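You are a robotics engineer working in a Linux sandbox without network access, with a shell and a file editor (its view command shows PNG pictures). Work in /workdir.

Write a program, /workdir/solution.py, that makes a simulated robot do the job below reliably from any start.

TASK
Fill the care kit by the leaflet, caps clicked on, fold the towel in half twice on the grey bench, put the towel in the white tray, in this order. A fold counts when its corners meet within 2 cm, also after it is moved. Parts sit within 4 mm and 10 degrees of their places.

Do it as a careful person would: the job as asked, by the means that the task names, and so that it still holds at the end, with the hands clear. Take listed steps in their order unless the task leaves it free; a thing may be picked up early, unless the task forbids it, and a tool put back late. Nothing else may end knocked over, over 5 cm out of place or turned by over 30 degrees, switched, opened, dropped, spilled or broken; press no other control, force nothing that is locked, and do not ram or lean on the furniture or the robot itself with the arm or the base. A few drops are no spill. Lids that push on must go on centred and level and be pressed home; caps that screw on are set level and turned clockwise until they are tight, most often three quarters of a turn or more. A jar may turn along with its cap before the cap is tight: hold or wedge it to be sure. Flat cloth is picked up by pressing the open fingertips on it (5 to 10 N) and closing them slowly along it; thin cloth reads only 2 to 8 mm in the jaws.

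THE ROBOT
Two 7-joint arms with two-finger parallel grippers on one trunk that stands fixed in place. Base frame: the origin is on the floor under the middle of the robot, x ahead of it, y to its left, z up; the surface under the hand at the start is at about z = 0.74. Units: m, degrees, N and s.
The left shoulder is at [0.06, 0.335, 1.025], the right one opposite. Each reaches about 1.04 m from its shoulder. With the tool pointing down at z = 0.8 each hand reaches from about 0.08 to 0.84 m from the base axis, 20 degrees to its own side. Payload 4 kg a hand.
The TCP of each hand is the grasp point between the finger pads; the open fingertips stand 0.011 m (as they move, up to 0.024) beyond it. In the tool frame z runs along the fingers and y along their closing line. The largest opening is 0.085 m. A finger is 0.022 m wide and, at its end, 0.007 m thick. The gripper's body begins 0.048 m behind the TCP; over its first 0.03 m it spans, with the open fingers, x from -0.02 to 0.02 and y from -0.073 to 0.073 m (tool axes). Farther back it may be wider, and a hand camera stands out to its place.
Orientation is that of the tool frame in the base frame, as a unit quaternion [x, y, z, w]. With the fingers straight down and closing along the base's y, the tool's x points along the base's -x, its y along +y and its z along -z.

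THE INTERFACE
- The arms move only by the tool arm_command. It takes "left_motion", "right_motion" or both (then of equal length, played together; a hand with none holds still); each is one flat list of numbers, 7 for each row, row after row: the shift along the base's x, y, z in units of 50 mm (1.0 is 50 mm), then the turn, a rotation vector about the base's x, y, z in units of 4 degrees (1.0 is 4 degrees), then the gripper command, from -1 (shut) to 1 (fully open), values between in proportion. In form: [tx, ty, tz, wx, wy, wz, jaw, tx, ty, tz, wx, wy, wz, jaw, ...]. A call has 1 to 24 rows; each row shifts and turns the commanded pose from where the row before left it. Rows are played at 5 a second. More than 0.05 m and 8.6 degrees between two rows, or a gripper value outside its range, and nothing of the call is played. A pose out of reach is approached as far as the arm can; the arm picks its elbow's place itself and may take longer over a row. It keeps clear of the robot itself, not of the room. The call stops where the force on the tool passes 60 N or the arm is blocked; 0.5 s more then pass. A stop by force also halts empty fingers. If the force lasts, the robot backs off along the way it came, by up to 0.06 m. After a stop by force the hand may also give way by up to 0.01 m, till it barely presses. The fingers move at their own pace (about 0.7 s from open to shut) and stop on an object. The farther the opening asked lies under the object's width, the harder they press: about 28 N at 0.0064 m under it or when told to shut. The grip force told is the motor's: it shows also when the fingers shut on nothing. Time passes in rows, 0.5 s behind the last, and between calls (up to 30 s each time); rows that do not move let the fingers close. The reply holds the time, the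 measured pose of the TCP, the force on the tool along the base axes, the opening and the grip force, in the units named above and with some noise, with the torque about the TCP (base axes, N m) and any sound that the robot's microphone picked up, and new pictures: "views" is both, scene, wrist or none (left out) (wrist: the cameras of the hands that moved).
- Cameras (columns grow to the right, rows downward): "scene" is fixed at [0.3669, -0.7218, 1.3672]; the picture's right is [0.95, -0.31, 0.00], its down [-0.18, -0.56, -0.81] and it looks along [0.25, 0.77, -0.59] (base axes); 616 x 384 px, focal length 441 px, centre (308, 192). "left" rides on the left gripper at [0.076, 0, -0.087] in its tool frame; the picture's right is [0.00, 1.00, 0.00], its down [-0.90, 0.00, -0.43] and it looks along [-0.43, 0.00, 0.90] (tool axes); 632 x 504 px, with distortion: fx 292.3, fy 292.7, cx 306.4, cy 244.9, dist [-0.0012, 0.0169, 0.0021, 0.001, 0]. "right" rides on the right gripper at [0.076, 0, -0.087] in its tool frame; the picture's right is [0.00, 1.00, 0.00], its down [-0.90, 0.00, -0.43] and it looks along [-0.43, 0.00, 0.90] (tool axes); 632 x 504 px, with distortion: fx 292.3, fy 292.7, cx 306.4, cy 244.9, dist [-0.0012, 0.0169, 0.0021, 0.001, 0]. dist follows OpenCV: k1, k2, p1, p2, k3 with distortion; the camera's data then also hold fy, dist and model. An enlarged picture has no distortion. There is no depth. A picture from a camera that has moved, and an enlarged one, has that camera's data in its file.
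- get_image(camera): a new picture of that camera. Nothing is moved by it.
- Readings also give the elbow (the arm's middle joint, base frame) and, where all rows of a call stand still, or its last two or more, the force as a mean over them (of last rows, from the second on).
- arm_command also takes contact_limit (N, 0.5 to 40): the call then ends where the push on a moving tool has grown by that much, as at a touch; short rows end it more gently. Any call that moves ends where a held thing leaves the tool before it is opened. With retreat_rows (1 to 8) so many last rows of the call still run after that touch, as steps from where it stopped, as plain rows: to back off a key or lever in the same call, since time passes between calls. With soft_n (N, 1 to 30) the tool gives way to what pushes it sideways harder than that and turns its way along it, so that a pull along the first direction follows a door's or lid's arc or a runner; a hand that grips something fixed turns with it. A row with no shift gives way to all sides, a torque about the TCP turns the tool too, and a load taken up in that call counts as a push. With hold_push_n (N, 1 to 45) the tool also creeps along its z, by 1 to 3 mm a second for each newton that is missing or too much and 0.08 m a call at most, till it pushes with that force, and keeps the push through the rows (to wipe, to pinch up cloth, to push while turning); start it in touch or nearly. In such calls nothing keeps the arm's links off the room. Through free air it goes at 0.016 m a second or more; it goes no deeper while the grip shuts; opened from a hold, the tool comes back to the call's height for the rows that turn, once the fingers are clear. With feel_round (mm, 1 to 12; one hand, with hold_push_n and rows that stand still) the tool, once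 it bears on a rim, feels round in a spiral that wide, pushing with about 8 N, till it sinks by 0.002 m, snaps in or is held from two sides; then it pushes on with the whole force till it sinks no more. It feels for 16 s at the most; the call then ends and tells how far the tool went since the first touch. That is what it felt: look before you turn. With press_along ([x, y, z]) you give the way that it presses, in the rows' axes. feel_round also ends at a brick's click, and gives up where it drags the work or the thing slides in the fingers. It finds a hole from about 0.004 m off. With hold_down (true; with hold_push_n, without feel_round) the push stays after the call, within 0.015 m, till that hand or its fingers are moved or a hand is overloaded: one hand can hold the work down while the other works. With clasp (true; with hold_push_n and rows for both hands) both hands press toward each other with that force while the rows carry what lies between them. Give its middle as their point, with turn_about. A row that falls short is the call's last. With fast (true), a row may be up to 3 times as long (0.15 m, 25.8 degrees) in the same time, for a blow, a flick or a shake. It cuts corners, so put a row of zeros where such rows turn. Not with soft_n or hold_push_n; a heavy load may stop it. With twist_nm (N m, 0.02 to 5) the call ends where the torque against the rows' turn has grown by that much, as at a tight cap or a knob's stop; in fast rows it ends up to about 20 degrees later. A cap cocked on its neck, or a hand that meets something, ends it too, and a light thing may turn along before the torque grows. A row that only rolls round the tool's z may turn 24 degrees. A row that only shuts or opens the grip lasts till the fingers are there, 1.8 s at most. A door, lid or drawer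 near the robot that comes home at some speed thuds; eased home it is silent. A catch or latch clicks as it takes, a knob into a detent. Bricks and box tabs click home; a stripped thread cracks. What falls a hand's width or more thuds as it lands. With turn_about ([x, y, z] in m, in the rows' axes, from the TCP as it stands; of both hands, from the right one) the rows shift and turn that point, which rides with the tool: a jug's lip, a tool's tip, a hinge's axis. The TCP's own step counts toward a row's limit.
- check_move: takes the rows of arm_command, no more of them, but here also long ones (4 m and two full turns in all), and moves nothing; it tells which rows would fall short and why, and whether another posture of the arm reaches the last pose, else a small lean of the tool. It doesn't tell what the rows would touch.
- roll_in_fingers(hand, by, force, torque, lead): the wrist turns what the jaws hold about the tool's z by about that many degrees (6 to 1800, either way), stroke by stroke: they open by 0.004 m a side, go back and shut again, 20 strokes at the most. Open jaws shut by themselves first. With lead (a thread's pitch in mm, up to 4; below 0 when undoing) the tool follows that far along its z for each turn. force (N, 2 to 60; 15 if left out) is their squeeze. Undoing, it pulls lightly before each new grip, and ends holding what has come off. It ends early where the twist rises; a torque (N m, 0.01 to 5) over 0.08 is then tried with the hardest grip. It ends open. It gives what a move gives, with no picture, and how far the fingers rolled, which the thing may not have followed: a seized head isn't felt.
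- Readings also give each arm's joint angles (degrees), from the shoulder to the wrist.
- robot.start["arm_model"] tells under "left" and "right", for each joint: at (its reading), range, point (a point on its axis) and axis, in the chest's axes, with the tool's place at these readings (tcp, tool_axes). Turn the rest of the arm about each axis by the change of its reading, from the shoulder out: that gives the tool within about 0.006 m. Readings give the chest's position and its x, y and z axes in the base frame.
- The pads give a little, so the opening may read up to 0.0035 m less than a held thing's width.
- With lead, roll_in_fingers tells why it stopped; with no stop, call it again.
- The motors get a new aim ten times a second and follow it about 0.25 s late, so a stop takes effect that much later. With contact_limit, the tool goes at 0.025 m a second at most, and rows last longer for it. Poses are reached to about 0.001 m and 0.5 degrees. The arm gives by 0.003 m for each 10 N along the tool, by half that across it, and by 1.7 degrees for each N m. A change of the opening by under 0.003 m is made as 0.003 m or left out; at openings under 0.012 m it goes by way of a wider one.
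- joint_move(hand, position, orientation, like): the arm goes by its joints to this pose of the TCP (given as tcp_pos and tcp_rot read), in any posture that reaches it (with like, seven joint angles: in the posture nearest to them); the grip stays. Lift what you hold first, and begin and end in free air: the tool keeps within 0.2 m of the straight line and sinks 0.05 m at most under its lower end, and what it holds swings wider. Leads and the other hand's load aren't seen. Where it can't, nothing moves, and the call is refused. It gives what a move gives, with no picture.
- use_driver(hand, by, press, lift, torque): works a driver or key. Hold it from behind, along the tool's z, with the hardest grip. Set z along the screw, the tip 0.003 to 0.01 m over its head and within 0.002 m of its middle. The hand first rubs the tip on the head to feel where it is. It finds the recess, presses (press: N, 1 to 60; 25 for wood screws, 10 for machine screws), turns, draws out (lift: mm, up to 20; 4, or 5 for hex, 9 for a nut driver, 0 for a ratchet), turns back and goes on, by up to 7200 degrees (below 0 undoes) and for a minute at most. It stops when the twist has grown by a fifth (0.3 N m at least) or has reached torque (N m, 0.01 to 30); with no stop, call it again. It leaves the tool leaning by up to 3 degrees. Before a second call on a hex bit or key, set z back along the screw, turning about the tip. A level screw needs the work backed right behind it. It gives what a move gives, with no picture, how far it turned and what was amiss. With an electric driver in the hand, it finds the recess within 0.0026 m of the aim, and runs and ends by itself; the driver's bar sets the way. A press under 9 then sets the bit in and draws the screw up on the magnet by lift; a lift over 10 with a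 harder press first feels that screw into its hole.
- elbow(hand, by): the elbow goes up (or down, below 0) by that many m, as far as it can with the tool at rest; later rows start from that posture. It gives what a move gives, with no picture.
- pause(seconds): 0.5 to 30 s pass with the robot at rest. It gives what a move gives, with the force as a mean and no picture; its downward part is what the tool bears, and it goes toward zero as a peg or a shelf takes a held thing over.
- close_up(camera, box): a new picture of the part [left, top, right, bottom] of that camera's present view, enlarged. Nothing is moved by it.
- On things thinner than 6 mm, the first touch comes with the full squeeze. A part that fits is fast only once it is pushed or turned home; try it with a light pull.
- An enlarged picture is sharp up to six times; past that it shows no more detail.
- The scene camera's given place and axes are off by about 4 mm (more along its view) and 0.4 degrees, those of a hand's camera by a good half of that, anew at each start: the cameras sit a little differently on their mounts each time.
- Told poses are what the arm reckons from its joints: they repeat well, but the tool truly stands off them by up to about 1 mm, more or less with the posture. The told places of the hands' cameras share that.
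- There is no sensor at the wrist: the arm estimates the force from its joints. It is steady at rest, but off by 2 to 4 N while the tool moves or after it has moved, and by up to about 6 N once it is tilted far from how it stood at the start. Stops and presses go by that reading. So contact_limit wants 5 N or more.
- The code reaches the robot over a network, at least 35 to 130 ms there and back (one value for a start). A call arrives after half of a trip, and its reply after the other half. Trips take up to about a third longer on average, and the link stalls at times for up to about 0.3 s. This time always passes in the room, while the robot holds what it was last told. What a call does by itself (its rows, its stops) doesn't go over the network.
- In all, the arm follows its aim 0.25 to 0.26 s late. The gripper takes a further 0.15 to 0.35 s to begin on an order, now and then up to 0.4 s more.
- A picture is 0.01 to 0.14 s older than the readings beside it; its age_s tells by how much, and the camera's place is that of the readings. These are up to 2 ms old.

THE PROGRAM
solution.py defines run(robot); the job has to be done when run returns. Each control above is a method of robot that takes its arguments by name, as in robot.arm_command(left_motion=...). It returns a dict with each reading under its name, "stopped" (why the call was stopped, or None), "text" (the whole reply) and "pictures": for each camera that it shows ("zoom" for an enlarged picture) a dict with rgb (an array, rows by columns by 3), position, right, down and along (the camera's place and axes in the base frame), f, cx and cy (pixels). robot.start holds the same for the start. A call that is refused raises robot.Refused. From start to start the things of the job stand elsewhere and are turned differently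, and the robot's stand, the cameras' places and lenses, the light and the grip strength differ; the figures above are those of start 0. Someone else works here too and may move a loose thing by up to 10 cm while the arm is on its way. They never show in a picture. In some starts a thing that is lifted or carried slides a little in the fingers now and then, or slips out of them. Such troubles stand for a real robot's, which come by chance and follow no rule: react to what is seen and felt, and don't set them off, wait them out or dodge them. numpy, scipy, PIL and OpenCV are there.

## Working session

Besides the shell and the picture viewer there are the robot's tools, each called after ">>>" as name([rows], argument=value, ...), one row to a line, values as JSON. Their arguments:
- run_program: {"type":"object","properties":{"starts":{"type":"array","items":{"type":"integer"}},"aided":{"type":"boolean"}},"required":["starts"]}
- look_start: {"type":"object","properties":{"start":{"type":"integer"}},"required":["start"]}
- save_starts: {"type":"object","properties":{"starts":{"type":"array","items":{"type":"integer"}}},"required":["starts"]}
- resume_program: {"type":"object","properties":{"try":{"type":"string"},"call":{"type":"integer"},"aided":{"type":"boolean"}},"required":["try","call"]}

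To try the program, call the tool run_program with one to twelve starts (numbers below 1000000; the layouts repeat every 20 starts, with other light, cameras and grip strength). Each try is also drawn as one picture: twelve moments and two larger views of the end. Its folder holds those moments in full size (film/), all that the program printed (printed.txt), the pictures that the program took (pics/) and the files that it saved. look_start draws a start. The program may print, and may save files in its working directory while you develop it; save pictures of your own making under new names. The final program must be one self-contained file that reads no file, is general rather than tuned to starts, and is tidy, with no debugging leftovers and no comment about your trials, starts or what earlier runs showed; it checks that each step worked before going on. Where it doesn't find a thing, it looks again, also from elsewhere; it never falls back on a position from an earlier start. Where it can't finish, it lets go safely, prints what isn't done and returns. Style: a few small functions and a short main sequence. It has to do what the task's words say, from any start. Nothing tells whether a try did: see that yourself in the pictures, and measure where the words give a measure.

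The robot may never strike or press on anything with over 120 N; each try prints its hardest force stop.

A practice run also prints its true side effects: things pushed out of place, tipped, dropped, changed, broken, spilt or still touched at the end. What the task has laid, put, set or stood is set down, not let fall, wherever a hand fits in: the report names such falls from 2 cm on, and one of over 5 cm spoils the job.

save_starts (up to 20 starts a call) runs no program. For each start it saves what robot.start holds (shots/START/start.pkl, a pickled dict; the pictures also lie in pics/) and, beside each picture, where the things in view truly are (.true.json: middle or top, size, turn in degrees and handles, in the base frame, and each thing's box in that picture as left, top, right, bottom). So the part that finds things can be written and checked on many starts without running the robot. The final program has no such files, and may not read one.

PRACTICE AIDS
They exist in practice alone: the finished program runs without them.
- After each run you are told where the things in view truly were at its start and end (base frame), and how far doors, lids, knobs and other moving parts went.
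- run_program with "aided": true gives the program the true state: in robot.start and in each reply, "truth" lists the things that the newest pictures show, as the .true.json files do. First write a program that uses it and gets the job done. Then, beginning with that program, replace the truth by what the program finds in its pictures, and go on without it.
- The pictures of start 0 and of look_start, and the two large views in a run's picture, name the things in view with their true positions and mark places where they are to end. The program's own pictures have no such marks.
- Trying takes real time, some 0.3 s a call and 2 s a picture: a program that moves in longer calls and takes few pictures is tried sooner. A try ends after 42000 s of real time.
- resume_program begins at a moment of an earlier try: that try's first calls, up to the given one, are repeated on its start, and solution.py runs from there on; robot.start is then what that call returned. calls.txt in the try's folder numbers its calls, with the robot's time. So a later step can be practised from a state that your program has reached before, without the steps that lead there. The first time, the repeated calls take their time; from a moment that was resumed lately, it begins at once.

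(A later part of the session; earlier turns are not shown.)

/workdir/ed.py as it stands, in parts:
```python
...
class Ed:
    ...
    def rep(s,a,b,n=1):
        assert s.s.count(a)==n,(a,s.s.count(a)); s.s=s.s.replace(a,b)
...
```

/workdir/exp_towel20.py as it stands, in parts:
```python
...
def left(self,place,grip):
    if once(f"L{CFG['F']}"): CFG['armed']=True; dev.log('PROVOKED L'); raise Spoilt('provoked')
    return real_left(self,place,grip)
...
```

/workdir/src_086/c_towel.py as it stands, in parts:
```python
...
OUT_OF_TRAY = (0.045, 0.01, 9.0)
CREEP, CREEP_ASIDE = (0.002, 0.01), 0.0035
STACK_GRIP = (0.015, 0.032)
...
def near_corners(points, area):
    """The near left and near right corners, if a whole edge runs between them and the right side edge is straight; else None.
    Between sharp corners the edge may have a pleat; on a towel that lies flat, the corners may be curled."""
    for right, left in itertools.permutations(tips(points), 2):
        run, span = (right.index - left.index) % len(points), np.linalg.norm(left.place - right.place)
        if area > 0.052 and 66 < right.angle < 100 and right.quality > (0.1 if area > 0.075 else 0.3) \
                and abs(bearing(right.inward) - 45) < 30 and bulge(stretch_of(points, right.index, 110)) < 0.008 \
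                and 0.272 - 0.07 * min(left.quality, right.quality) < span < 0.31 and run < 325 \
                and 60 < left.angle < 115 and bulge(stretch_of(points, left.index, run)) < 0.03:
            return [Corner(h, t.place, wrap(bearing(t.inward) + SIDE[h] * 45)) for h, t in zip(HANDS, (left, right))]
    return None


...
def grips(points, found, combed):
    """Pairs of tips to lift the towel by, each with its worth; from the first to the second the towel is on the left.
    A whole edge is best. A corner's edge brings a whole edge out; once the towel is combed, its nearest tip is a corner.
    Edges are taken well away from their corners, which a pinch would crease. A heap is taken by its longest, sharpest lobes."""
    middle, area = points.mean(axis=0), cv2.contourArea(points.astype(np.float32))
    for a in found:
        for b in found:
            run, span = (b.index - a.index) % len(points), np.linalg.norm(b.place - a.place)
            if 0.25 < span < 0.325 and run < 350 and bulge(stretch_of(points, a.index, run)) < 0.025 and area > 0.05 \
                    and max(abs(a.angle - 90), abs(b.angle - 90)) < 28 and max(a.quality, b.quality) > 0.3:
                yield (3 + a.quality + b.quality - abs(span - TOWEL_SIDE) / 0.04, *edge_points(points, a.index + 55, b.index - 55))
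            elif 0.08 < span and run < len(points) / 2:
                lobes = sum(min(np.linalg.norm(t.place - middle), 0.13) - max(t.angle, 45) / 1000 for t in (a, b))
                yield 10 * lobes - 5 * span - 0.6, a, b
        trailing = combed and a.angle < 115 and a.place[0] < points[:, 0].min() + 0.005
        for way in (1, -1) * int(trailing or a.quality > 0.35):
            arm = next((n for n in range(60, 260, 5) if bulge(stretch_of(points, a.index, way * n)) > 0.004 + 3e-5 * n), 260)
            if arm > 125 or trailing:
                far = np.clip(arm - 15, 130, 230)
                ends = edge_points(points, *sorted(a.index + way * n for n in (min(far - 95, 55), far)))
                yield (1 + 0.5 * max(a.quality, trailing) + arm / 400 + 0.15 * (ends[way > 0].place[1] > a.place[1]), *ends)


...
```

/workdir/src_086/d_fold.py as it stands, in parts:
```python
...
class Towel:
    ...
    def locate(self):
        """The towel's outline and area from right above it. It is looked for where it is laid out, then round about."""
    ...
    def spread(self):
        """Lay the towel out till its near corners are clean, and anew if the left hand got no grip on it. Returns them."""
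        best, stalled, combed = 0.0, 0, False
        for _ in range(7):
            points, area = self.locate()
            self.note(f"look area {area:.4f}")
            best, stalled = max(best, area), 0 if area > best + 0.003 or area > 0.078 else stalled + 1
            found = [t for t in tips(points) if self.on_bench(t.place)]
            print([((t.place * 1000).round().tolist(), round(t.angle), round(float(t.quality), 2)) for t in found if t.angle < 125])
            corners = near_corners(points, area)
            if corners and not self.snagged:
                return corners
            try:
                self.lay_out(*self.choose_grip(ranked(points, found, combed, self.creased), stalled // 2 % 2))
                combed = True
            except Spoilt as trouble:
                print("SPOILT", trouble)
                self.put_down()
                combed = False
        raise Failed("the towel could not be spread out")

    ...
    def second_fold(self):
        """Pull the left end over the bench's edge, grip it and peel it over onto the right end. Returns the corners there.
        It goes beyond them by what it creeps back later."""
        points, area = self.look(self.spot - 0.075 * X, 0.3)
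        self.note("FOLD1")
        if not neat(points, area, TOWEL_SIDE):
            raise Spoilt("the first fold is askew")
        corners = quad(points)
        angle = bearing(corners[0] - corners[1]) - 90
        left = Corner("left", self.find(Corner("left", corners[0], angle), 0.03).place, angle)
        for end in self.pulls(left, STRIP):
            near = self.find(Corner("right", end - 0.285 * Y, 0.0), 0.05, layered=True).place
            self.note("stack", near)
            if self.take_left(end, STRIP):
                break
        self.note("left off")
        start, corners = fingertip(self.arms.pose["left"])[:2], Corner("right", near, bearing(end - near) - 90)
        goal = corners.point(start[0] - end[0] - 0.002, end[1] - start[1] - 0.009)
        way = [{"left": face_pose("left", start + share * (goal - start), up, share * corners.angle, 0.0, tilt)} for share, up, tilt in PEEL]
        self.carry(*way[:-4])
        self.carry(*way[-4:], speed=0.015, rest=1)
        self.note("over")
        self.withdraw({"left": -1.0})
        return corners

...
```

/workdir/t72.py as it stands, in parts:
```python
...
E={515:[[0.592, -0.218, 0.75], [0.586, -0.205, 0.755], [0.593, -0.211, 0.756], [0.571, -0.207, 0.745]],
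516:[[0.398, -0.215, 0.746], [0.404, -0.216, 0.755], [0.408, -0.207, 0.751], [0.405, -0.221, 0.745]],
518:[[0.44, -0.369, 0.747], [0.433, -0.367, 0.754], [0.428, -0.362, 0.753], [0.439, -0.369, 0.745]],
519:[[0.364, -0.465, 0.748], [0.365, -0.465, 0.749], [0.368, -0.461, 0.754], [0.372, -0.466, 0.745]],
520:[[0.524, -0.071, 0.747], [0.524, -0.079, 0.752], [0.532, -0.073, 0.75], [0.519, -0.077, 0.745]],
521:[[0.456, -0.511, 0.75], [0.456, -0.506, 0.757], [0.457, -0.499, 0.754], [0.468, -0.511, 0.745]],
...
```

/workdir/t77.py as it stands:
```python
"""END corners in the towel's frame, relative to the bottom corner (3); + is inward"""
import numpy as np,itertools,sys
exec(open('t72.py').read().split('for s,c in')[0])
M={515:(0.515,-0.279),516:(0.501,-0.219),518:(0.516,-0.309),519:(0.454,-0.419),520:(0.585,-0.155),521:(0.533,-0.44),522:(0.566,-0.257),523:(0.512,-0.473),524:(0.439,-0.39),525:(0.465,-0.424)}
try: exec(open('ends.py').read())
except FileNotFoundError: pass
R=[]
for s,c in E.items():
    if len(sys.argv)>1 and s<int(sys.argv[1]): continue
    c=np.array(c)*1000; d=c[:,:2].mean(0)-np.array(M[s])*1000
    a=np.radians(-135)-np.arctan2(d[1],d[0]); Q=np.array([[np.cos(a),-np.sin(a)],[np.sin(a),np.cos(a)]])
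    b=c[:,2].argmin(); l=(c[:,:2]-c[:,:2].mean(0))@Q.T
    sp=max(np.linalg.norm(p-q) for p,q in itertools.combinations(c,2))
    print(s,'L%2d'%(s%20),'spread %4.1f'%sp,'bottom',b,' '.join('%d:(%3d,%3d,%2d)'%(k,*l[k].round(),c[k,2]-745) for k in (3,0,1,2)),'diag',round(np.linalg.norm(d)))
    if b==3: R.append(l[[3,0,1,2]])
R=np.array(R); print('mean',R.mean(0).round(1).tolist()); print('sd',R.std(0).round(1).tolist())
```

View /workdir/viz/a.png

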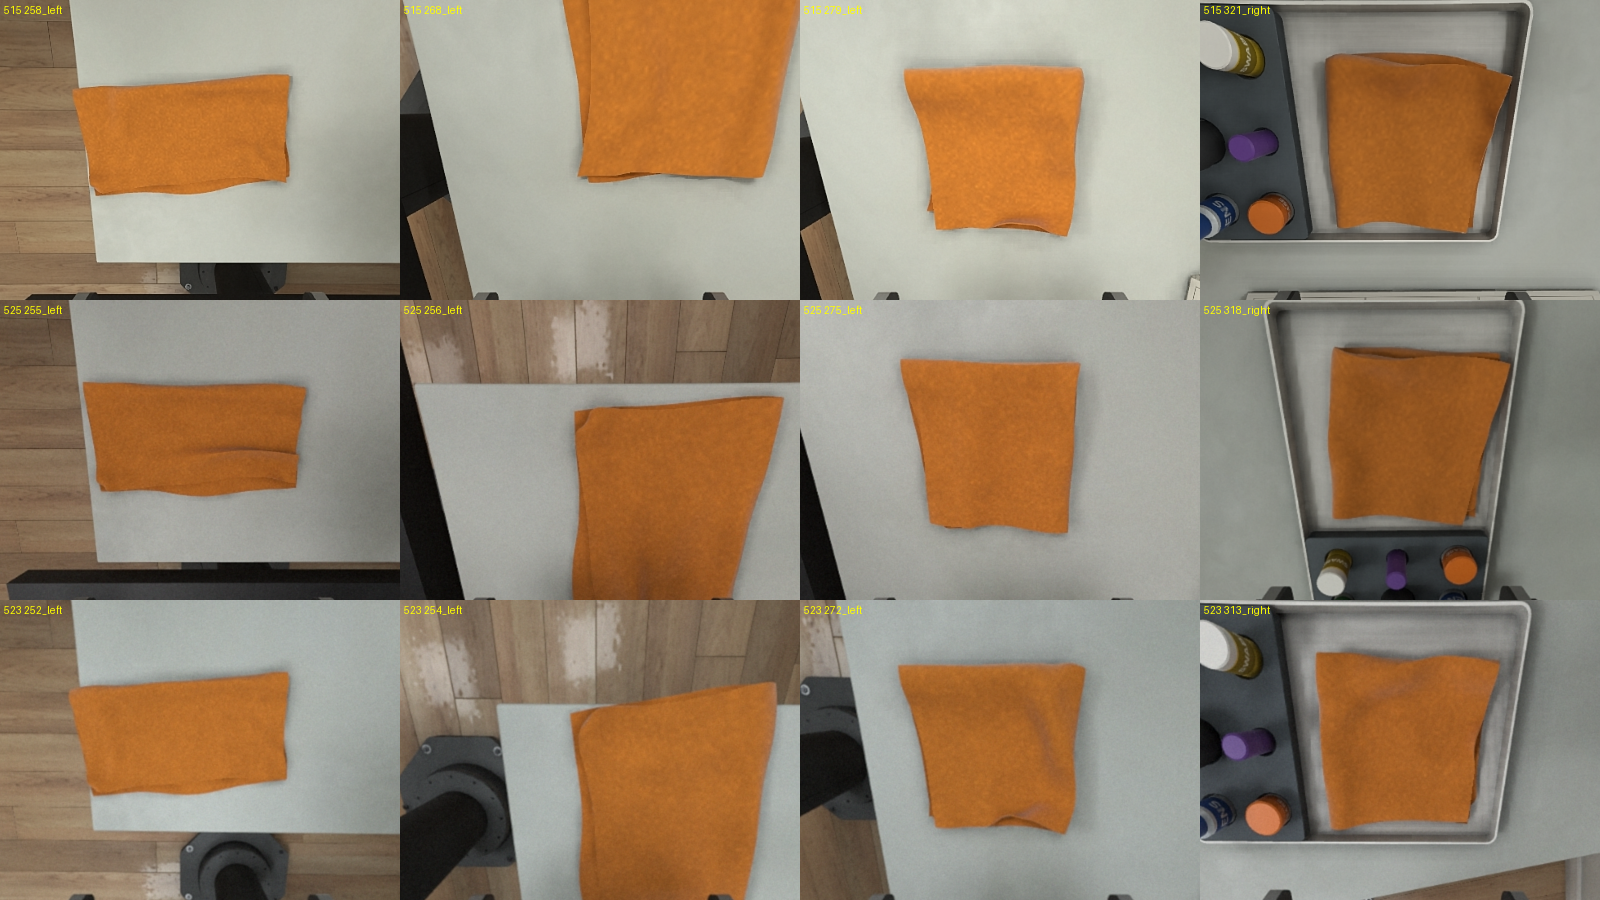

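```bash
cd /workdir && python3 - <<'EOF'
from ed import Ed
with Ed('src/c_towel.py') as e:
    e.rep("CREEP, CREEP_ASIDE = (0.002, 0.01), 0.0035","CREEP, CREEP_ASIDE = (0.0, 0.0135), 0.0035")
    e.rep("and 0.272 - 0.07 * min(left.quality, right.quality) < span < 0.31","and max(0.272 - 0.07 * min(left.quality, right.quality), 0.238) < span < 0.31")
    e.rep("+ arm / 400 +","+ arm / 250 +")
with Ed('src/d_fold.py') as e:
    e.rep("        for _ in range(7):\n            points, area = self.locate()","        for _ in range(10):\n            points, area = self.locate()")
    e.rep("end[1] - start[1] - 0.009)","end[1] - start[1] - 0.01)")
EOF
python3 make_final.py; python3 t78.py 086_start514 170 202 220 238 258 277 294 311 | sed 's/np.float64//g' | cut -c1-170
cp final.py final_087.py; cp final.py solution.py; python3 -m py_compile solution.py && echo ok
```

```text
never used: []
1995 lines; longest 163
(0.698, -0.286) 0.30199999999999994 0.3565
170 0.0588 [((3.59), [510.0, 246.0], 177, (0.165)), ((3.59), [510.0, 246.0], -3, (0.165)), ((3.12), [507.0, 72.0], 180, (0.148)), ((3.12), [507.0, 72.0], 0, (0.148))]
202 0.0488 [((2.52), [376.0, 155.0], 78, (0.093)), ((2.03), [377.0, 217.0], 100, (0.085)), ((1.99), [424.0, 89.0], 178, (0.093)), ((1.99), [424.0, 89.0], -2, (0.093))]
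220 0.0399 [((2.57), [538.0, 75.0], 170, (0.174)), ((2.57), [538.0, 75.0], -10, (0.174)), ((2.39), [448.0, 143.0], 57, (0.085)), ((-0.68), [434.0, 131.0], 63, (0.079))]
238 0.0323 [((2.25), [448.0, 229.0], 40, (0.088)), ((1.98), [437.0, 165.0], 154, (0.086)), ((-0.51), [436.0, 221.0], 35, (0.1)), ((-0.93), [516.0, 129.0], 153, (0.272))]
258 0.0237 [((2.24), [500.0, 26.0], 108, (0.086)), ((2.07), [541.0, 98.0], 41, (0.076)), ((-0.42), [545.0, 128.0], 39, (0.163)), ((-0.85), [489.0, 40.0], 101, (0.073))]
277 0.0404 [((2.31), [450.0, 160.0], 35, (0.093)), ((2.24), [453.0, 87.0], 144, (0.094)), ((2.17), [509.0, 61.0], 164, (0.094)), ((2.17), [509.0, 61.0], -16, (0.094))]
294 0.0467 [((2.66), [518.0, 74.0], 2, (0.173)), ((2.66), [518.0, 74.0], 182, (0.173)), ((2.53), [403.0, 130.0], 84, (0.093)), ((2.32), [499.0, 73.0], 2, (0.174))]
311 0.0392 [((2.55), [523.0, 74.0], 175, (0.174)), ((2.55), [523.0, 74.0], -5, (0.174)), ((2.43), [415.0, 136.0], 71, (0.091)), ((-0.51), [639.0, 104.0], 91, (0.096))]
ok
```

>>> run_program(starts=[526,527,528,529,530,531,532,533,534,535,536,537])

```text
start 526: the program ran to its end; ended at 818 s after 340 calls; force stops 0; side effects: none; picture: runs/087_start526/film.png
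truly, at the start (base frame, m): white tray middle [0.565, -0.218, 0.751], turned -14.0 degrees; lens mist bottle middle [0.624, -0.229, 0.781], turned -14.0 degrees; black dust blower middle [0.513, -0.203, 0.79], turned -14.0 degrees; anti-fog dropper middle [0.493, -0.259, 0.774], turned -14.0 degrees; seal grease pot middle [0.551, -0.274, 0.761], turned -14.0 degrees; purple lens brush middle [0.609, -0.289, 0.773], turned -14.0 degrees; yellow swab tube middle [0.573, -0.216, 0.775], turned -14.0 degrees; blue mist cap middle [0.473, -0.312, 0.756], turned -14.0 degrees; green dropper cap middle [0.603, -0.345, 0.754], turned -14.0 degrees; orange grease lid middle [0.519, -0.324, 0.749], turned -14.0 degrees; purple brush cap middle [0.564, -0.335, 0.757], turned -14.0 degrees; towel middle [0.511, 0.222, 0.769], its own corners [[0.609, 0.171, 0.744], [0.582, 0.27, 0.741], [0.433, 0.236, 0.742], [0.469, 0.169, 0.741]], 29% lying open; grey bench top [0.748, -0.186, 0.74], turned 90.0 degrees; white tray top [0.552, -0.271, 0.744], turned -14.0 degrees
truly, at the end (base frame, m): white tray middle [0.565, -0.218, 0.751], turned -14.0 degrees; lens mist bottle middle [0.535, -0.082, 0.783], turned -149.0 degrees; black dust blower middle [0.596, -0.097, 0.792], turned -14.0 degrees; anti-fog dropper middle [0.658, -0.113, 0.776], turned -13.0 degrees; seal grease pot middle [0.52, -0.134, 0.763], turned -17.0 degrees; purple lens brush middle [0.583, -0.152, 0.775], turned -9.0 degrees; yellow swab tube middle [0.644, -0.166, 0.777], turned -156.0 degrees; blue mist cap middle [0.535, -0.082, 0.812], turned -14.0 degrees; green dropper cap middle [0.658, -0.113, 0.8], turned -3.0 degrees; orange grease lid middle [0.52, -0.134, 0.78], turned -13.0 degrees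; purple brush cap middle [0.583, -0.152, 0.795], turned -15.0 degrees; towel middle [0.545, -0.27, 0.75], its own corners [[0.466, -0.323, 0.747], [0.462, -0.323, 0.754], [0.455, -0.32, 0.757], [0.463, -0.325, 0.745]], 27% lying open; grey bench top [0.748, -0.186, 0.74], turned 90.0 degrees; white tray top [0.552, -0.271, 0.744], turned -14.0 degrees; care kit leaflet middle [0.868, -0.064, 0.873], turned -91.0 degrees

start 527: the program ran to its end; ended at 588 s after 254 calls; force stops 0; side effects: none; picture: runs/087_start527/film.png
truly, at the start (base frame, m): white tray middle [0.628, -0.425, 0.751], turned 75.0 degrees; lens mist bottle middle [0.639, -0.366, 0.781], turned 75.0 degrees; black dust blower middle [0.612, -0.477, 0.79], turned 75.0 degrees; anti-fog dropper middle [0.669, -0.498, 0.774], turned 75.0 degrees; seal grease pot middle [0.684, -0.44, 0.761], turned 75.0 degrees; purple lens brush middle [0.699, -0.382, 0.773], turned 75.0 degrees; yellow swab tube middle [0.626, -0.417, 0.775], turned 75.0 degrees; blue mist cap middle [0.722, -0.518, 0.756], turned 75.0 degrees; green dropper cap middle [0.755, -0.388, 0.754], turned 75.0 degrees; orange grease lid middle [0.734, -0.472, 0.749], turned 75.0 degrees; purple brush cap middle [0.745, -0.427, 0.757], turned 75.0 degrees; towel middle [0.546, 0.017, 0.77], its own corners [[0.637, -0.042, 0.745], [0.622, 0.064, 0.741], [0.468, 0.039, 0.742], [0.494, -0.046, 0.741]], 28% lying open; grey bench top [0.798, -0.386, 0.74], turned 90.0 degrees; white tray top [0.681, -0.439, 0.744], turned 75.0 degrees
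truly, at the end (base frame, m): white tray middle [0.628, -0.425, 0.751], turned 75.0 degrees; lens mist bottle middle [0.491, -0.455, 0.783], turned 76.0 degrees; black dust blower middle [0.508, -0.393, 0.792], turned 75.0 degrees; anti-fog dropper middle [0.523, -0.332, 0.776], turned 76.0 degrees; seal grease pot middle [0.544, -0.468, 0.763], turned 76.0 degrees; purple lens brush middle [0.562, -0.408, 0.775], turned 87.0 degrees; yellow swab tube middle [0.577, -0.346, 0.777], turned 75.0 degrees; blue mist cap middle [0.491, -0.455, 0.812], turned 76.0 degrees; green dropper cap middle [0.523, -0.332, 0.8], turned 76.0 degrees; orange grease lid middle [0.544, -0.468, 0.78], turned 77.0 degrees; purple brush cap middle [0.562, -0.408, 0.795], turned 80.0 degrees; towel middle [0.695, -0.445, 0.75], its own corners [[0.772, -0.385, 0.75], [0.784, -0.391, 0.755], [0.78, -0.391, 0.756], [0.773, -0.39, 0.745]], 27% lying open; grey bench top [0.798, -0.386, 0.74], turned 90.0 degrees; white tray top [0.681, -0.439, 0.744], turned 75.0 degrees; care kit leaflet middle [0.918, -0.25, 0.873], turned -90.0 degrees

start 528: the program ran to its end; ended at 650 s after 268 calls; force stops 0; side effects: none; picture: runs/087_start528/film.png
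truly, at the start (base frame, m): white tray middle [0.346, -0.428, 0.751], turned -10.0 degrees; lens mist bottle middle [0.406, -0.434, 0.781], turned -10.0 degrees; black dust blower middle [0.293, -0.417, 0.79], turned -10.0 degrees; anti-fog dropper middle [0.277, -0.475, 0.774], turned -10.0 degrees; seal grease pot middle [0.336, -0.485, 0.761], turned -10.0 degrees; purple lens brush middle [0.395, -0.495, 0.773], turned -10.0 degrees; yellow swab tube middle [0.353, -0.425, 0.775], turned -10.0 degrees; blue mist cap middle [0.261, -0.529, 0.756], turned -10.0 degrees; green dropper cap middle [0.393, -0.552, 0.754], turned -10.0 degrees; orange grease lid middle [0.308, -0.537, 0.749], turned -10.0 degrees; purple brush cap middle [0.354, -0.545, 0.757], turned -10.0 degrees; towel middle [0.402, 0.022, 0.769], its own corners [[0.505, -0.005, 0.744], [0.477, 0.084, 0.741], [0.321, 0.021, 0.742], [0.375, -0.054, 0.741]], 29% lying open; grey bench top [0.598, -0.336, 0.74], turned 90.0 degrees; white tray top [0.336, -0.482, 0.744], turned -10.0 degrees
truly, at the end (base frame, m): white tray middle [0.346, -0.428, 0.751], turned -10.0 degrees; lens mist bottle middle [0.304, -0.296, 0.783], turned 16.0 degrees; black dust blower middle [0.368, -0.306, 0.792], turned -10.0 degrees; anti-fog dropper middle [0.43, -0.318, 0.776], turned -9.0 degrees; seal grease pot middle [0.294, -0.349, 0.763], turned -9.0 degrees; purple lens brush middle [0.358, -0.361, 0.775], turned -10.0 degrees; yellow swab tube middle [0.421, -0.37, 0.777], turned -10.0 degrees; blue mist cap middle [0.304, -0.296, 0.812], turned -9.0 degrees; green dropper cap middle [0.43, -0.318, 0.8], turned -10.0 degrees; orange grease lid middle [0.294, -0.349, 0.78], turned -11.0 degrees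; purple brush cap middle [0.358, -0.361, 0.795], turned -10.0 degrees; towel middle [0.329, -0.488, 0.749], its own corners [[0.241, -0.542, 0.747], [0.242, -0.542, 0.749], [0.247, -0.539, 0.751], [0.247, -0.543, 0.745]], 26% lying open; grey bench top [0.598, -0.336, 0.74], turned 90.0 degrees; white tray top [0.336, -0.482, 0.744], turned -10.0 degrees

start 529: the program ran to its end; ended at 640 s after 277 calls; force stops 0; side effects: none; picture: runs/087_start529/film.png
truly, at the start (base frame, m): white tray middle [0.533, -0.183, 0.751], turned -176.0 degrees; lens mist bottle middle [0.473, -0.191, 0.781], turned -176.0 degrees; black dust blower middle [0.587, -0.181, 0.79], turned -176.0 degrees; anti-fog dropper middle [0.589, -0.121, 0.774], turned -176.0 degrees; seal grease pot middle [0.529, -0.125, 0.761], turned -176.0 degrees; purple lens brush middle [0.47, -0.129, 0.773], turned -176.0 degrees; yellow swab tube middle [0.526, -0.187, 0.775], turned -176.0 degrees; blue mist cap middle [0.592, -0.065, 0.756], turned -176.0 degrees; green dropper cap middle [0.458, -0.073, 0.754], turned -176.0 degrees; orange grease lid middle [0.545, -0.068, 0.749], turned -176.0 degrees; purple brush cap middle [0.498, -0.071, 0.757], turned -176.0 degrees; towel middle [0.571, 0.153, 0.77], its own corners [[0.656, 0.087, 0.745], [0.645, 0.192, 0.741], [0.492, 0.176, 0.742], [0.519, 0.091, 0.741]], 28% lying open; grey bench top [0.748, -0.236, 0.74], turned 90.0 degrees; white tray top [0.53, -0.128, 0.744], turned -176.0 degrees
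truly, at the end (base frame, m): white tray middle [0.533, -0.183, 0.751], turned -176.0 degrees; lens mist bottle middle [0.604, -0.303, 0.783], turned -176.0 degrees; black dust blower middle [0.542, -0.306, 0.792], turned -176.0 degrees; anti-fog dropper middle [0.478, -0.312, 0.776], turned -176.0 degrees; seal grease pot middle [0.602, -0.25, 0.763], turned -177.0 degrees; purple lens brush middle [0.538, -0.25, 0.775], turned -176.0 degrees; yellow swab tube middle [0.474, -0.257, 0.777], turned -177.0 degrees; blue mist cap middle [0.604, -0.303, 0.812], turned -176.0 degrees; green dropper cap middle [0.478, -0.312, 0.8], turned -176.0 degrees; orange grease lid middle [0.602, -0.25, 0.78], turned -177.0 degrees; purple brush cap middle [0.538, -0.25, 0.795], turned -176.0 degrees; towel middle [0.53, -0.111, 0.754], its own corners [[0.446, -0.054, 0.748], [0.448, -0.055, 0.752], [0.449, -0.056, 0.753], [0.45, -0.06, 0.745]], 26% lying open; grey bench top [0.748, -0.236, 0.74], turned 90.0 degrees; white tray top [0.53, -0.128, 0.744], turned -176.0 degrees; care kit leaflet middle [0.868, -0.1, 0.873], turned -90.0 degrees

start 530: the program ran to its end; ended at 600 s after 258 calls; force stops 0; side effects: none; picture: runs/087_start530/film.png
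truly, at the start (base frame, m): white tray middle [0.36, -0.478, 0.751], turned 17.0 degrees; lens mist bottle middle [0.416, -0.456, 0.781], turned 17.0 degrees; black dust blower middle [0.308, -0.492, 0.79], turned 17.0 degrees; anti-fog dropper middle [0.32, -0.551, 0.774], turned 17.0 degrees; seal grease pot middle [0.377, -0.533, 0.761], turned 17.0 degrees; purple lens brush middle [0.435, -0.516, 0.773], turned 17.0 degrees; yellow swab tube middle [0.366, -0.472, 0.775], turned 17.0 degrees; blue mist cap middle [0.33, -0.606, 0.756], turned 17.0 degrees; green dropper cap middle [0.459, -0.567, 0.754], turned 17.0 degrees; orange grease lid middle [0.375, -0.592, 0.749], turned 17.0 degrees; purple brush cap middle [0.42, -0.579, 0.757], turned 17.0 degrees; towel middle [0.396, -0.045, 0.769], its own corners [[0.502, -0.065, 0.744], [0.443, 0.029, 0.741], [0.315, -0.055, 0.741], [0.375, -0.122, 0.741]], 28% lying open; grey bench top [0.598, -0.386, 0.74], turned 90.0 degrees; white tray top [0.376, -0.53, 0.744], turned 17.0 degrees; care kit leaflet middle [0.721, -0.253, 0.873], turned -98.0 degrees
truly, at the end (base frame, m): white tray middle [0.36, -0.478, 0.751], turned 17.0 degrees; lens mist bottle middle [0.264, -0.378, 0.783], turned 17.0 degrees; black dust blower middle [0.323, -0.359, 0.792], turned 17.0 degrees; anti-fog dropper middle [0.385, -0.34, 0.776], turned 17.0 degrees; seal grease pot middle [0.278, -0.43, 0.763], turned 14.0 degrees; purple lens brush middle [0.341, -0.413, 0.775], turned 17.0 degrees; yellow swab tube middle [0.402, -0.392, 0.777], turned 17.0 degrees; blue mist cap middle [0.264, -0.378, 0.812], turned 17.0 degrees; green dropper cap middle [0.385, -0.34, 0.8], turned 17.0 degrees; orange grease lid middle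 [0.278, -0.43, 0.78], turned 15.0 degrees; purple brush cap middle [0.341, -0.413, 0.795], turned 17.0 degrees; towel middle [0.373, -0.522, 0.749], its own corners [[0.28, -0.485, 0.751], [0.282, -0.484, 0.754], [0.285, -0.475, 0.754], [0.279, -0.486, 0.745]], 27% lying open; grey bench top [0.598, -0.386, 0.74], turned 90.0 degrees; white tray top [0.376, -0.53, 0.744], turned 17.0 degrees; care kit leaflet middle [0.721, -0.253, 0.873], turned -98.0 degrees

start 531: the program ran to its end; ended at 734 s after 296 calls; force stops 0; side effects: none; picture: runs/087_start531/film.png
truly, at the start (base frame, m): white tray middle [0.417, -0.382, 0.751], turned 165.0 degrees; lens mist bottle middle [0.358, -0.371, 0.781], turned 165.0 degrees; black dust blower middle [0.469, -0.398, 0.79], turned 165.0 degrees; anti-fog dropper middle [0.49, -0.342, 0.774], turned 165.0 degrees; seal grease pot middle [0.432, -0.326, 0.761], turned 165.0 degrees; purple lens brush middle [0.374, -0.311, 0.773], turned 165.0 degrees; yellow swab tube middle [0.409, -0.384, 0.775], turned 165.0 degrees; blue mist cap middle [0.51, -0.289, 0.756], turned 165.0 degrees; green dropper cap middle [0.381, -0.255, 0.754], turned 165.0 degrees; orange grease lid middle [0.465, -0.277, 0.749], turned 165.0 degrees; purple brush cap middle [0.419, -0.265, 0.757], turned 165.0 degrees; towel middle [0.366, 0.024, 0.766], its own corners [[0.445, -0.044, 0.741], [0.458, 0.054, 0.741], [0.29, 0.058, 0.741], [0.308, -0.03, 0.741]], 28% lying open; grey bench top [0.598, -0.386, 0.74], turned 90.0 degrees; white tray top [0.431, -0.329, 0.744], turned 165.0 degrees
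truly, at the end (base frame, m): white tray middle [0.415, -0.38, 0.751], turned 165.0 degrees; lens mist bottle middle [0.443, -0.517, 0.783], turned 165.0 degrees; black dust blower middle [0.384, -0.5, 0.792], turned 165.0 degrees; anti-fog dropper middle [0.321, -0.483, 0.776], turned 165.0 degrees; seal grease pot middle [0.458, -0.464, 0.763], turned 164.0 degrees; purple lens brush middle [0.398, -0.447, 0.775], turned 171.0 degrees; yellow swab tube middle [0.336, -0.432, 0.777], turned 165.0 degrees; blue mist cap middle [0.443, -0.517, 0.812], turned 165.0 degrees; green dropper cap middle [0.321, -0.483, 0.8], turned 152.0 degrees; orange grease lid middle [0.458, -0.464, 0.78], turned 163.0 degrees; purple brush cap middle [0.398, -0.447, 0.795], turned 163.0 degrees; towel middle [0.442, -0.328, 0.751], its own corners [[0.533, -0.281, 0.745], [0.532, -0.276, 0.745], [0.532, -0.285, 0.749], [0.52, -0.274, 0.745]], 27% lying open; grey bench top [0.598, -0.386, 0.74], turned 90.0 degrees; white tray top [0.429, -0.327, 0.744], turned 165.0 degrees; care kit leaflet middle [0.726, -0.322, 0.873], turned -86.0 degrees

start 532: the program ran to its end; ended at 623 s after 273 calls; force stops 0; side effects: none; picture: runs/087_start532/film.png
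truly, at the start (base frame, m): white tray middle [0.419, -0.351, 0.751], turned -99.0 degrees; lens mist bottle middle [0.413, -0.411, 0.781], turned -99.0 degrees; black dust blower middle [0.43, -0.298, 0.79], turned -99.0 degrees; anti-fog dropper middle [0.371, -0.283, 0.774], turned -99.0 degrees; seal grease pot middle [0.362, -0.342, 0.761], turned -99.0 degrees; purple lens brush middle [0.352, -0.401, 0.773], turned -99.0 degrees; yellow swab tube middle [0.422, -0.359, 0.775], turned -99.0 degrees; blue mist cap middle [0.317, -0.268, 0.756], turned -99.0 degrees; green dropper cap middle [0.296, -0.4, 0.754], turned -99.0 degrees; orange grease lid middle [0.309, -0.314, 0.749], turned -99.0 degrees; purple brush cap middle [0.302, -0.361, 0.757], turned -99.0 degrees; towel middle [0.463, 0.112, 0.769], its own corners [[0.533, 0.032, 0.743], [0.544, 0.136, 0.741], [0.391, 0.149, 0.742], [0.4, 0.061, 0.741]], 28% lying open; grey bench top [0.598, -0.336, 0.74], turned 90.0 degrees; white tray top [0.365, -0.342, 0.744], turned -99.0 degrees; care kit leaflet middle [0.721, -0.206, 0.873], turned -85.0 degrees
truly, at the end (base frame, m): white tray middle [0.419, -0.351, 0.751], turned -99.0 degrees; lens mist bottle middle [0.553, -0.308, 0.783], turned -99.0 degrees; black dust blower middle [0.541, -0.371, 0.792], turned -99.0 degrees; anti-fog dropper middle [0.532, -0.434, 0.776], turned -98.0 degrees; seal grease pot middle [0.499, -0.299, 0.763], turned -98.0 degrees; purple lens brush middle [0.487, -0.362, 0.775], turned -99.0 degrees; yellow swab tube middle [0.478, -0.425, 0.777], turned -99.0 degrees; blue mist cap middle [0.553, -0.308, 0.812], turned -99.0 degrees; green dropper cap middle [0.532, -0.434, 0.8], turned -93.0 degrees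; orange grease lid middle [0.499, -0.299, 0.78], turned -96.0 degrees; purple brush cap middle [0.487, -0.362, 0.795], turned -96.0 degrees; towel middle [0.347, -0.343, 0.755], its own corners [[0.273, -0.415, 0.745], [0.283, -0.413, 0.755], [0.284, -0.406, 0.752], [0.281, -0.416, 0.745]], 24% lying open; grey bench top [0.598, -0.336, 0.74], turned 90.0 degrees; white tray top [0.365, -0.342, 0.744], turned -99.0 degrees; care kit leaflet middle [0.721, -0.206, 0.873], turned -85.0 degrees

start 533: the program ran to its end; ended at 676 s after 282 calls; force stops 0; side effects: none; picture: runs/087_start533/film.png
truly, at the start (base frame, m): white tray middle [0.503, -0.4, 0.751], turned -90.0 degrees; lens mist bottle middle [0.507, -0.46, 0.781], turned -90.0 degrees; black dust blower middle [0.505, -0.346, 0.79], turned -90.0 degrees; anti-fog dropper middle [0.445, -0.34, 0.774], turned -90.0 degrees; seal grease pot middle [0.445, -0.4, 0.761], turned -90.0 degrees; purple lens brush middle [0.445, -0.46, 0.773], turned -90.0 degrees; yellow swab tube middle [0.507, -0.407, 0.775], turned -90.0 degrees; blue mist cap middle [0.389, -0.334, 0.756], turned -90.0 degrees; green dropper cap middle [0.389, -0.468, 0.754], turned -90.0 degrees; orange grease lid middle [0.389, -0.381, 0.749], turned -90.0 degrees; purple brush cap middle [0.389, -0.428, 0.757], turned -90.0 degrees; towel middle [0.531, 0.025, 0.768], its own corners [[0.625, -0.022, 0.744], [0.596, 0.074, 0.741], [0.448, 0.036, 0.741], [0.487, -0.046, 0.741]], 29% lying open; grey bench top [0.698, -0.336, 0.74], turned 90.0 degrees; white tray top [0.448, -0.4, 0.744], turned -90.0 degrees; care kit leaflet middle [0.825, -0.217, 0.873], turned -85.0 degrees
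truly, at the end (base frame, m): white tray middle [0.503, -0.4, 0.751], turned -90.0 degrees; lens mist bottle middle [0.628, -0.336, 0.783], turned -90.0 degrees; black dust blower middle [0.628, -0.4, 0.792], turned -89.0 degrees; anti-fog dropper middle [0.627, -0.464, 0.776], turned -90.0 degrees; seal grease pot middle [0.574, -0.335, 0.763], turned -90.0 degrees; purple lens brush middle [0.572, -0.401, 0.775], turned -71.0 degrees; yellow swab tube middle [0.573, -0.464, 0.777], turned -90.0 degrees; blue mist cap middle [0.628, -0.336, 0.812], turned -89.0 degrees; green dropper cap middle [0.627, -0.464, 0.8], turned -84.0 degrees; orange grease lid middle [0.574, -0.335, 0.78], turned -89.0 degrees; purple brush cap middle [0.572, -0.401, 0.795], turned -90.0 degrees; towel middle [0.427, -0.394, 0.756], its own corners [[0.37, -0.476, 0.749], [0.374, -0.474, 0.758], [0.376, -0.47, 0.751], [0.375, -0.474, 0.745]], 24% lying open; grey bench top [0.698, -0.336, 0.74], turned 90.0 degrees; white tray top [0.448, -0.4, 0.744], turned -90.0 degrees

start 534: the program ran to its end; ended at 626 s after 273 calls; force stops 0; side effects: none; picture: runs/087_start534/film.png
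truly, at the start (base frame, m): white tray middle [0.515, -0.288, 0.751], turned 178.0 degrees; lens mist bottle middle [0.455, -0.29, 0.781], turned 178.0 degrees; black dust blower middle [0.569, -0.292, 0.79], turned 178.0 degrees; anti-fog dropper middle [0.577, -0.232, 0.774], turned 178.0 degrees; seal grease pot middle [0.517, -0.23, 0.761], turned 178.0 degrees; purple lens brush middle [0.457, -0.229, 0.773], turned 178.0 degrees; yellow swab tube middle [0.508, -0.292, 0.775], turned 178.0 degrees; blue mist cap middle [0.584, -0.176, 0.756], turned 178.0 degrees; green dropper cap middle [0.45, -0.172, 0.754], turned 178.0 degrees; orange grease lid middle [0.537, -0.175, 0.749], turned 178.0 degrees; purple brush cap middle [0.49, -0.173, 0.757], turned 178.0 degrees; towel middle [0.496, 0.072, 0.771], its own corners [[0.602, 0.046, 0.741], [0.551, 0.141, 0.741], [0.421, 0.068, 0.742], [0.473, 0.017, 0.741]], 29% lying open; grey bench top [0.698, -0.286, 0.74], turned 90.0 degrees; white tray top [0.517, -0.233, 0.744], turned 178.0 degrees; care kit leaflet middle [0.827, -0.172, 0.873], turned -87.0 degrees
truly, at the end (base frame, m): white tray middle [0.515, -0.288, 0.751], turned 179.0 degrees; lens mist bottle middle [0.577, -0.413, 0.783], turned 178.0 degrees; black dust blower middle [0.512, -0.411, 0.792], turned 177.0 degrees; anti-fog dropper middle [0.448, -0.41, 0.776], turned 176.0 degrees; seal grease pot middle [0.578, -0.359, 0.763], turned -178.0 degrees; purple lens brush middle [0.513, -0.356, 0.775], turned 178.0 degrees; yellow swab tube middle [0.449, -0.357, 0.777], turned 178.0 degrees; blue mist cap middle [0.577, -0.413, 0.812], turned 176.0 degrees; green dropper cap middle [0.448, -0.41, 0.8], turned 179.0 degrees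; orange grease lid middle [0.578, -0.359, 0.78], turned 177.0 degrees; purple brush cap middle [0.513, -0.356, 0.795], turned 178.0 degrees; towel middle [0.521, -0.232, 0.751], its own corners [[0.593, -0.17, 0.749], [0.601, -0.168, 0.751], [0.603, -0.168, 0.752], [0.587, -0.162, 0.745]], 27% lying open; grey bench top [0.698, -0.286, 0.74], turned 90.0 degrees; white tray top [0.517, -0.233, 0.744], turned 179.0 degrees; care kit leaflet middle [0.827, -0.172, 0.873], turned -87.0 degrees

start 535: the program ran to its end; ended at 1132 s after 482 calls; force stops 0; side effects: none; picture: runs/087_start535/film.png
truly, at the start (base frame, m): white tray middle [0.511, -0.341, 0.751], turned -175.0 degrees; lens mist bottle middle [0.452, -0.35, 0.781], turned -175.0 degrees; black dust blower middle [0.565, -0.338, 0.79], turned -175.0 degrees; anti-fog dropper middle [0.566, -0.278, 0.774], turned -175.0 degrees; seal grease pot middle [0.506, -0.283, 0.761], turned -175.0 degrees; purple lens brush middle [0.447, -0.288, 0.773], turned -175.0 degrees; yellow swab tube middle [0.504, -0.345, 0.775], turned -175.0 degrees; blue mist cap middle [0.568, -0.222, 0.756], turned -175.0 degrees; green dropper cap middle [0.434, -0.233, 0.754], turned -175.0 degrees; orange grease lid middle [0.521, -0.226, 0.749], turned -175.0 degrees; purple brush cap middle [0.474, -0.229, 0.757], turned -175.0 degrees; towel middle [0.483, 0.056, 0.769], its own corners [[0.567, -0.013, 0.741], [0.558, 0.096, 0.741], [0.41, 0.082, 0.742], [0.431, 0.009, 0.741]], 29% lying open; grey bench top [0.648, -0.336, 0.74], turned 90.0 degrees; white tray top [0.507, -0.286, 0.744], turned -175.0 degrees; care kit leaflet middle [0.773, -0.239, 0.873], turned -85.0 degrees
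truly, at the end (base frame, m): white tray middle [0.511, -0.341, 0.751], turned -175.0 degrees; lens mist bottle middle [0.586, -0.458, 0.783], turned -174.0 degrees; black dust blower middle [0.522, -0.464, 0.792], turned -175.0 degrees; anti-fog dropper middle [0.458, -0.469, 0.776], turned -176.0 degrees; seal grease pot middle [0.582, -0.406, 0.763], turned -175.0 degrees; purple lens brush middle [0.518, -0.409, 0.775], turned -175.0 degrees; yellow swab tube middle [0.454, -0.415, 0.777], turned -175.0 degrees; blue mist cap middle [0.586, -0.458, 0.812], turned -175.0 degrees; green dropper cap middle [0.458, -0.469, 0.8], turned -168.0 degrees; orange grease lid middle [0.582, -0.406, 0.78], turned -174.0 degrees; purple brush cap middle [0.518, -0.409, 0.795], turned -176.0 degrees; towel middle [0.514, -0.307, 0.759], its own corners [[0.566, -0.2, 0.745], [0.551, -0.198, 0.745], [0.58, -0.256, 0.748], [0.5, -0.441, 0.781]], 30% lying open; grey bench top [0.648, -0.336, 0.74], turned 90.0 degrees; white tray top [0.507, -0.286, 0.744], turned -175.0 degrees; care kit leaflet middle [0.773, -0.239, 0.873], turned -85.0 degrees
Not done: put the towel in the tray (the towel does not lie neatly in the tray).

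start 536: the program ran to its end; ended at 686 s after 287 calls; force stops 0; side effects: none; picture: runs/087_start536/film.png
truly, at the start (base frame, m): white tray middle [0.538, -0.286, 0.751], turned -148.0 degrees; lens mist bottle middle [0.49, -0.321, 0.781], turned -148.0 degrees; black dust blower middle [0.585, -0.259, 0.79], turned -148.0 degrees; anti-fog dropper middle [0.559, -0.205, 0.774], turned -148.0 degrees; seal grease pot middle [0.508, -0.237, 0.761], turned -148.0 degrees; purple lens brush middle [0.457, -0.269, 0.773], turned -148.0 degrees; yellow swab tube middle [0.535, -0.293, 0.775], turned -148.0 degrees; blue mist cap middle [0.534, -0.154, 0.756], turned -148.0 degrees; green dropper cap middle [0.42, -0.225, 0.754], turned -148.0 degrees; orange grease lid middle [0.494, -0.179, 0.749], turned -148.0 degrees; purple brush cap middle [0.454, -0.204, 0.757], turned -148.0 degrees; towel middle [0.635, 0.043, 0.769], its own corners [[0.728, -0.009, 0.744], [0.707, 0.091, 0.741], [0.554, 0.055, 0.742], [0.591, -0.024, 0.741]], 28% lying open; grey bench top [0.748, -0.336, 0.74], turned 90.0 degrees; white tray top [0.509, -0.239, 0.744], turned -148.0 degrees
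truly, at the end (base frame, m): white tray middle [0.539, -0.286, 0.751], turned -148.0 degrees; lens mist bottle middle [0.658, -0.358, 0.783], turned -149.0 degrees; black dust blower middle [0.603, -0.391, 0.792], turned -146.0 degrees; anti-fog dropper middle [0.55, -0.425, 0.776], turned -145.0 degrees; seal grease pot middle [0.63, -0.312, 0.763], turned -147.0 degrees; purple lens brush middle [0.575, -0.343, 0.775], turned -151.0 degrees; yellow swab tube middle [0.521, -0.379, 0.777], turned -148.0 degrees; blue mist cap middle [0.658, -0.358, 0.812], turned -148.0 degrees; green dropper cap middle [0.55, -0.425, 0.8], turned -150.0 degrees; orange grease lid middle [0.63, -0.312, 0.78], turned -148.0 degrees; purple brush cap middle [0.575, -0.343, 0.795], turned -149.0 degrees; towel middle [0.507, -0.22, 0.751], its own corners [[0.411, -0.212, 0.748], [0.406, -0.222, 0.755], [0.407, -0.212, 0.754], [0.41, -0.219, 0.745]], 27% lying open; grey bench top [0.748, -0.336, 0.74], turned 90.0 degrees; white tray top [0.509, -0.239, 0.744], turned -148.0 degrees; care kit leaflet middle [0.868, -0.2, 0.873], turned -90.0 degrees
Not done: put the towel in the tray (the towel does not lie neatly in the tray).

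start 537: the program ran to its end; ended at 756 s after 330 calls; force stops 0; side effects: none; picture: runs/087_start537/film.png
truly, at the start (base frame, m): white tray middle [0.55, -0.323, 0.751], turned 31.0 degrees; lens mist bottle middle [0.599, -0.288, 0.781], turned 31.0 degrees; black dust blower middle [0.503, -0.349, 0.79], turned 31.0 degrees; anti-fog dropper middle [0.529, -0.404, 0.774], turned 31.0 degrees; seal grease pot middle [0.58, -0.372, 0.761], turned 31.0 degrees; purple lens brush middle [0.632, -0.341, 0.773], turned 31.0 degrees; yellow swab tube middle [0.554, -0.316, 0.775], turned 31.0 degrees; blue mist cap middle [0.553, -0.454, 0.756], turned 31.0 degrees; green dropper cap middle [0.667, -0.385, 0.754], turned 31.0 degrees; orange grease lid middle [0.593, -0.43, 0.749], turned 31.0 degrees; purple brush cap middle [0.633, -0.406, 0.757], turned 31.0 degrees; towel middle [0.6, 0.142, 0.771], its own corners [[0.697, 0.094, 0.744], [0.667, 0.192, 0.741], [0.521, 0.15, 0.742], [0.561, 0.069, 0.741]], 28% lying open; grey bench top [0.748, -0.236, 0.74], turned 90.0 degrees; white tray top [0.579, -0.37, 0.744], turned 31.0 degrees
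truly, at the end (base frame, m): white tray middle [0.55, -0.323, 0.751], turned 31.0 degrees; lens mist bottle middle [0.43, -0.25, 0.783], turned 31.0 degrees; black dust blower middle [0.485, -0.217, 0.792], turned 32.0 degrees; anti-fog dropper middle [0.54, -0.184, 0.776], turned 32.0 degrees; seal grease pot middle [0.458, -0.296, 0.763], turned 33.0 degrees; purple lens brush middle [0.515, -0.266, 0.775], turned 32.0 degrees; yellow swab tube middle [0.569, -0.229, 0.777], turned 32.0 degrees; blue mist cap middle [0.43, -0.25, 0.812], turned 31.0 degrees; green dropper cap middle [0.54, -0.184, 0.8], turned 20.0 degrees; orange grease lid middle [0.458, -0.296, 0.78], turned 31.0 degrees; purple brush cap middle [0.515, -0.266, 0.795], turned 31.0 degrees; towel middle [0.57, -0.363, 0.756], its own corners [[0.469, -0.353, 0.751], [0.476, -0.347, 0.764], [0.48, -0.341, 0.764], [0.477, -0.342, 0.745]], 25% lying open; grey bench top [0.748, -0.236, 0.74], turned 90.0 degrees; white tray top [0.579, -0.37, 0.744], turned 31.0 degrees; care kit leaflet middle [0.872, -0.126, 0.873], turned -99.0 degrees
```

```bash
cd /workdir && cat > ends.py <<'EOF'
E.update({526:[[0.466, -0.323, 0.747], [0.462, -0.323, 0.754], [0.455, -0.32, 0.757], [0.463, -0.325, 0.745]],
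527:[[0.772, -0.385, 0.75], [0.784, -0.391, 0.755], [0.78, -0.391, 0.756], [0.773, -0.39, 0.745]],
528:[[0.241, -0.542, 0.747], [0.242, -0.542, 0.749], [0.247, -0.539, 0.751], [0.247, -0.543, 0.745]],
529:[[0.446, -0.054, 0.748], [0.448, -0.055, 0.752], [0.449, -0.056, 0.753], [0.45, -0.06, 0.745]],
530:[[0.28, -0.485, 0.751], [0.282, -0.484, 0.754], [0.285, -0.475, 0.754], [0.279, -0.486, 0.745]],
531:[[0.533, -0.281, 0.745], [0.532, -0.276, 0.745], [0.532, -0.285, 0.749], [0.52, -0.274, 0.7449]],
532:[[0.273, -0.415, 0.745], [0.283, -0.413, 0.755], [0.284, -0.406, 0.752], [0.281, -0.416, 0.7449]],
533:[[0.37, -0.476, 0.749], [0.374, -0.474, 0.758], [0.376, -0.47, 0.751], [0.375, -0.474, 0.745]],
534:[[0.593, -0.17, 0.749], [0.601, -0.168, 0.751], [0.603, -0.168, 0.752], [0.587, -0.162, 0.745]],
536:[[0.411, -0.212, 0.748], [0.406, -0.222, 0.755], [0.407, -0.212, 0.754], [0.41, -0.219, 0.745]],
537:[[0.469, -0.353, 0.751], [0.476, -0.347, 0.764], [0.48, -0.341, 0.764], [0.477, -0.342, 0.745]]})
M.update({526:(0.545,-0.27),527:(0.695,-0.445),528:(0.329,-0.488),529:(0.53,-0.111),530:(0.373,-0.522),531:(0.442,-0.328),532:(0.347,-0.343),533:(0.427,-0.394),534:(0.521,-0.232),536:(0.507,-0.22),537:(0.57,-0.363)})
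EOF
python3 t77.py 526; for s in 535 536 537; do echo $s; ls runs/087_start$s/pics | grep -v json | awk -F_ '$1>=150' | sed 's/.png//' | tr '\n' ' '; echo; done
```

```text
526 L 6 spread 15.3 bottom 3 3:(  2, -2, 0) 0:(  4,  1, 2) 1:(  1,  0, 9) 2:( -7,  1,12) diag 99
527 L 7 spread 14.9 bottom 3 3:(  4,  2, 0) 0:(  6, -3, 5) 1:( -7,  0,10) 2:( -3,  1,11) diag 99
528 L 8 spread  7.8 bottom 3 3:(  3, -1, 0) 0:( -3, -1, 2) 1:( -2, -1, 4) 2:(  2,  3, 6) diag 100
529 L 9 spread  9.0 bottom 3 3:(  4,  1, 0) 0:( -3, -2, 3) 1:( -1,  0, 7) 2:(  0,  1, 8) diag 98
530 L10 spread 15.4 bottom 3 3:(  2, -4, 0) 0:(  2, -2, 6) 1:(  2,  0, 9) 2:( -6,  6, 9) diag 100
531 L11 spread 16.8 bottom 3 3:( 10, -2, 0) 0:( -4,  1, 0) 1:( -2, -4, 0) 2:( -4,  5, 4) diag 100
532 L12 spread 15.8 bottom 3 3:(  1, -4, 0) 0:( -7, -2, 0) 1:(  3, -1,10) 2:(  4,  6, 7) diag 96
533 L13 spread 13.0 bottom 3 3:(  1, -1, 0) 0:( -4, -2, 4) 1:(  0, -1,13) 2:(  3,  3, 6) diag 96
534 L14 spread 18.5 bottom 3 3:(  9, -4, 0) 0:(  3,  3, 4) 1:( -5,  1, 6) 2:( -7,  0, 7) diag 99
536 L16 spread 13.2 bottom 3 3:(  3, -1, 0) 0:( -1,  5, 3) 1:(  3, -6,10) 2:( -4,  2, 9) diag 99
537 L17 spread 20.8 bottom 3 3:( -2,  3, 0) 0:(  2, -9, 6) 1:(  1,  0,19) 2:( -1,  6,19) diag 96
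mean [[3.4, -1.1], [-0.5, -1.1], [-0.8, -1.0], [-2.2, 3.2]]
sd [[3.4, 2.3], [4.0, 3.5], [2.9, 1.9], [3.7, 2.2]]
535
150_left 150_right 154_left 154_right 169_left 169_right 172_left 172_right 187_left 187_right 188_left 195_right 196_zoom 197_right 198_zoom 204_left 211_left 229_left 229_right 232_left 232_right 247_left 247_right 248_left 254_right 255_zoom 256_right 257_zoom 264_left 270_left 288_left 288_right 291_left 291_right 305_left 305_right 306_left 313_right 314_zoom 315_right 316_zoom 322_left 328_left 346_left 346_right 349_left 349_right 363_left 363_right 364_left 370_right 371_zoom 372_right 373_zoom 379_left 386_left 401_left 401_right 402_left 408_right 409_zoom 410_right 411_zoom 417_left 424_left 435_left 435_right 436_left 436_right 444_left 444_right 445_left 452_left 453_left 466_left 467_left 479_left 480_left 491_left 497_right 504_left 511_left 538_right 
536
150_right 151_right 153_right 156_right 160_right 161_left 163_left 164_left 165_left 166_left 167_left 167_right 168_left 168_right 172_left 172_right 186_left 186_right 187_left 194_right 195_zoom 196_right 197_zoom 204_left 210_left 229_left 229_right 230_left 236_right 237_zoom 238_right 239_zoom 246_left 252_left 264_left 264_right 265_left 265_right 271_left 271_right 272_left 278_left 279_left 290_left 297_right 304_left 331_right 
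537
159_left 159_right 163_left 163_right 177_left 177_right 181_left 181_right 195_left 195_right 197_left 203_right 204_zoom 205_right 206_zoom 213_left 219_left 235_left 235_right 236_left 243_right 244_zoom 245_right 246_zoom 252_left 259_left 277_left 277_right 278_left 284_right 285_zoom 286_right 287_zoom 294_left 300_left 312_left 312_right 313_left 313_right 318_left 318_right 319_left 326_left 327_left 338_left 344_right 351_left 379_right 
```

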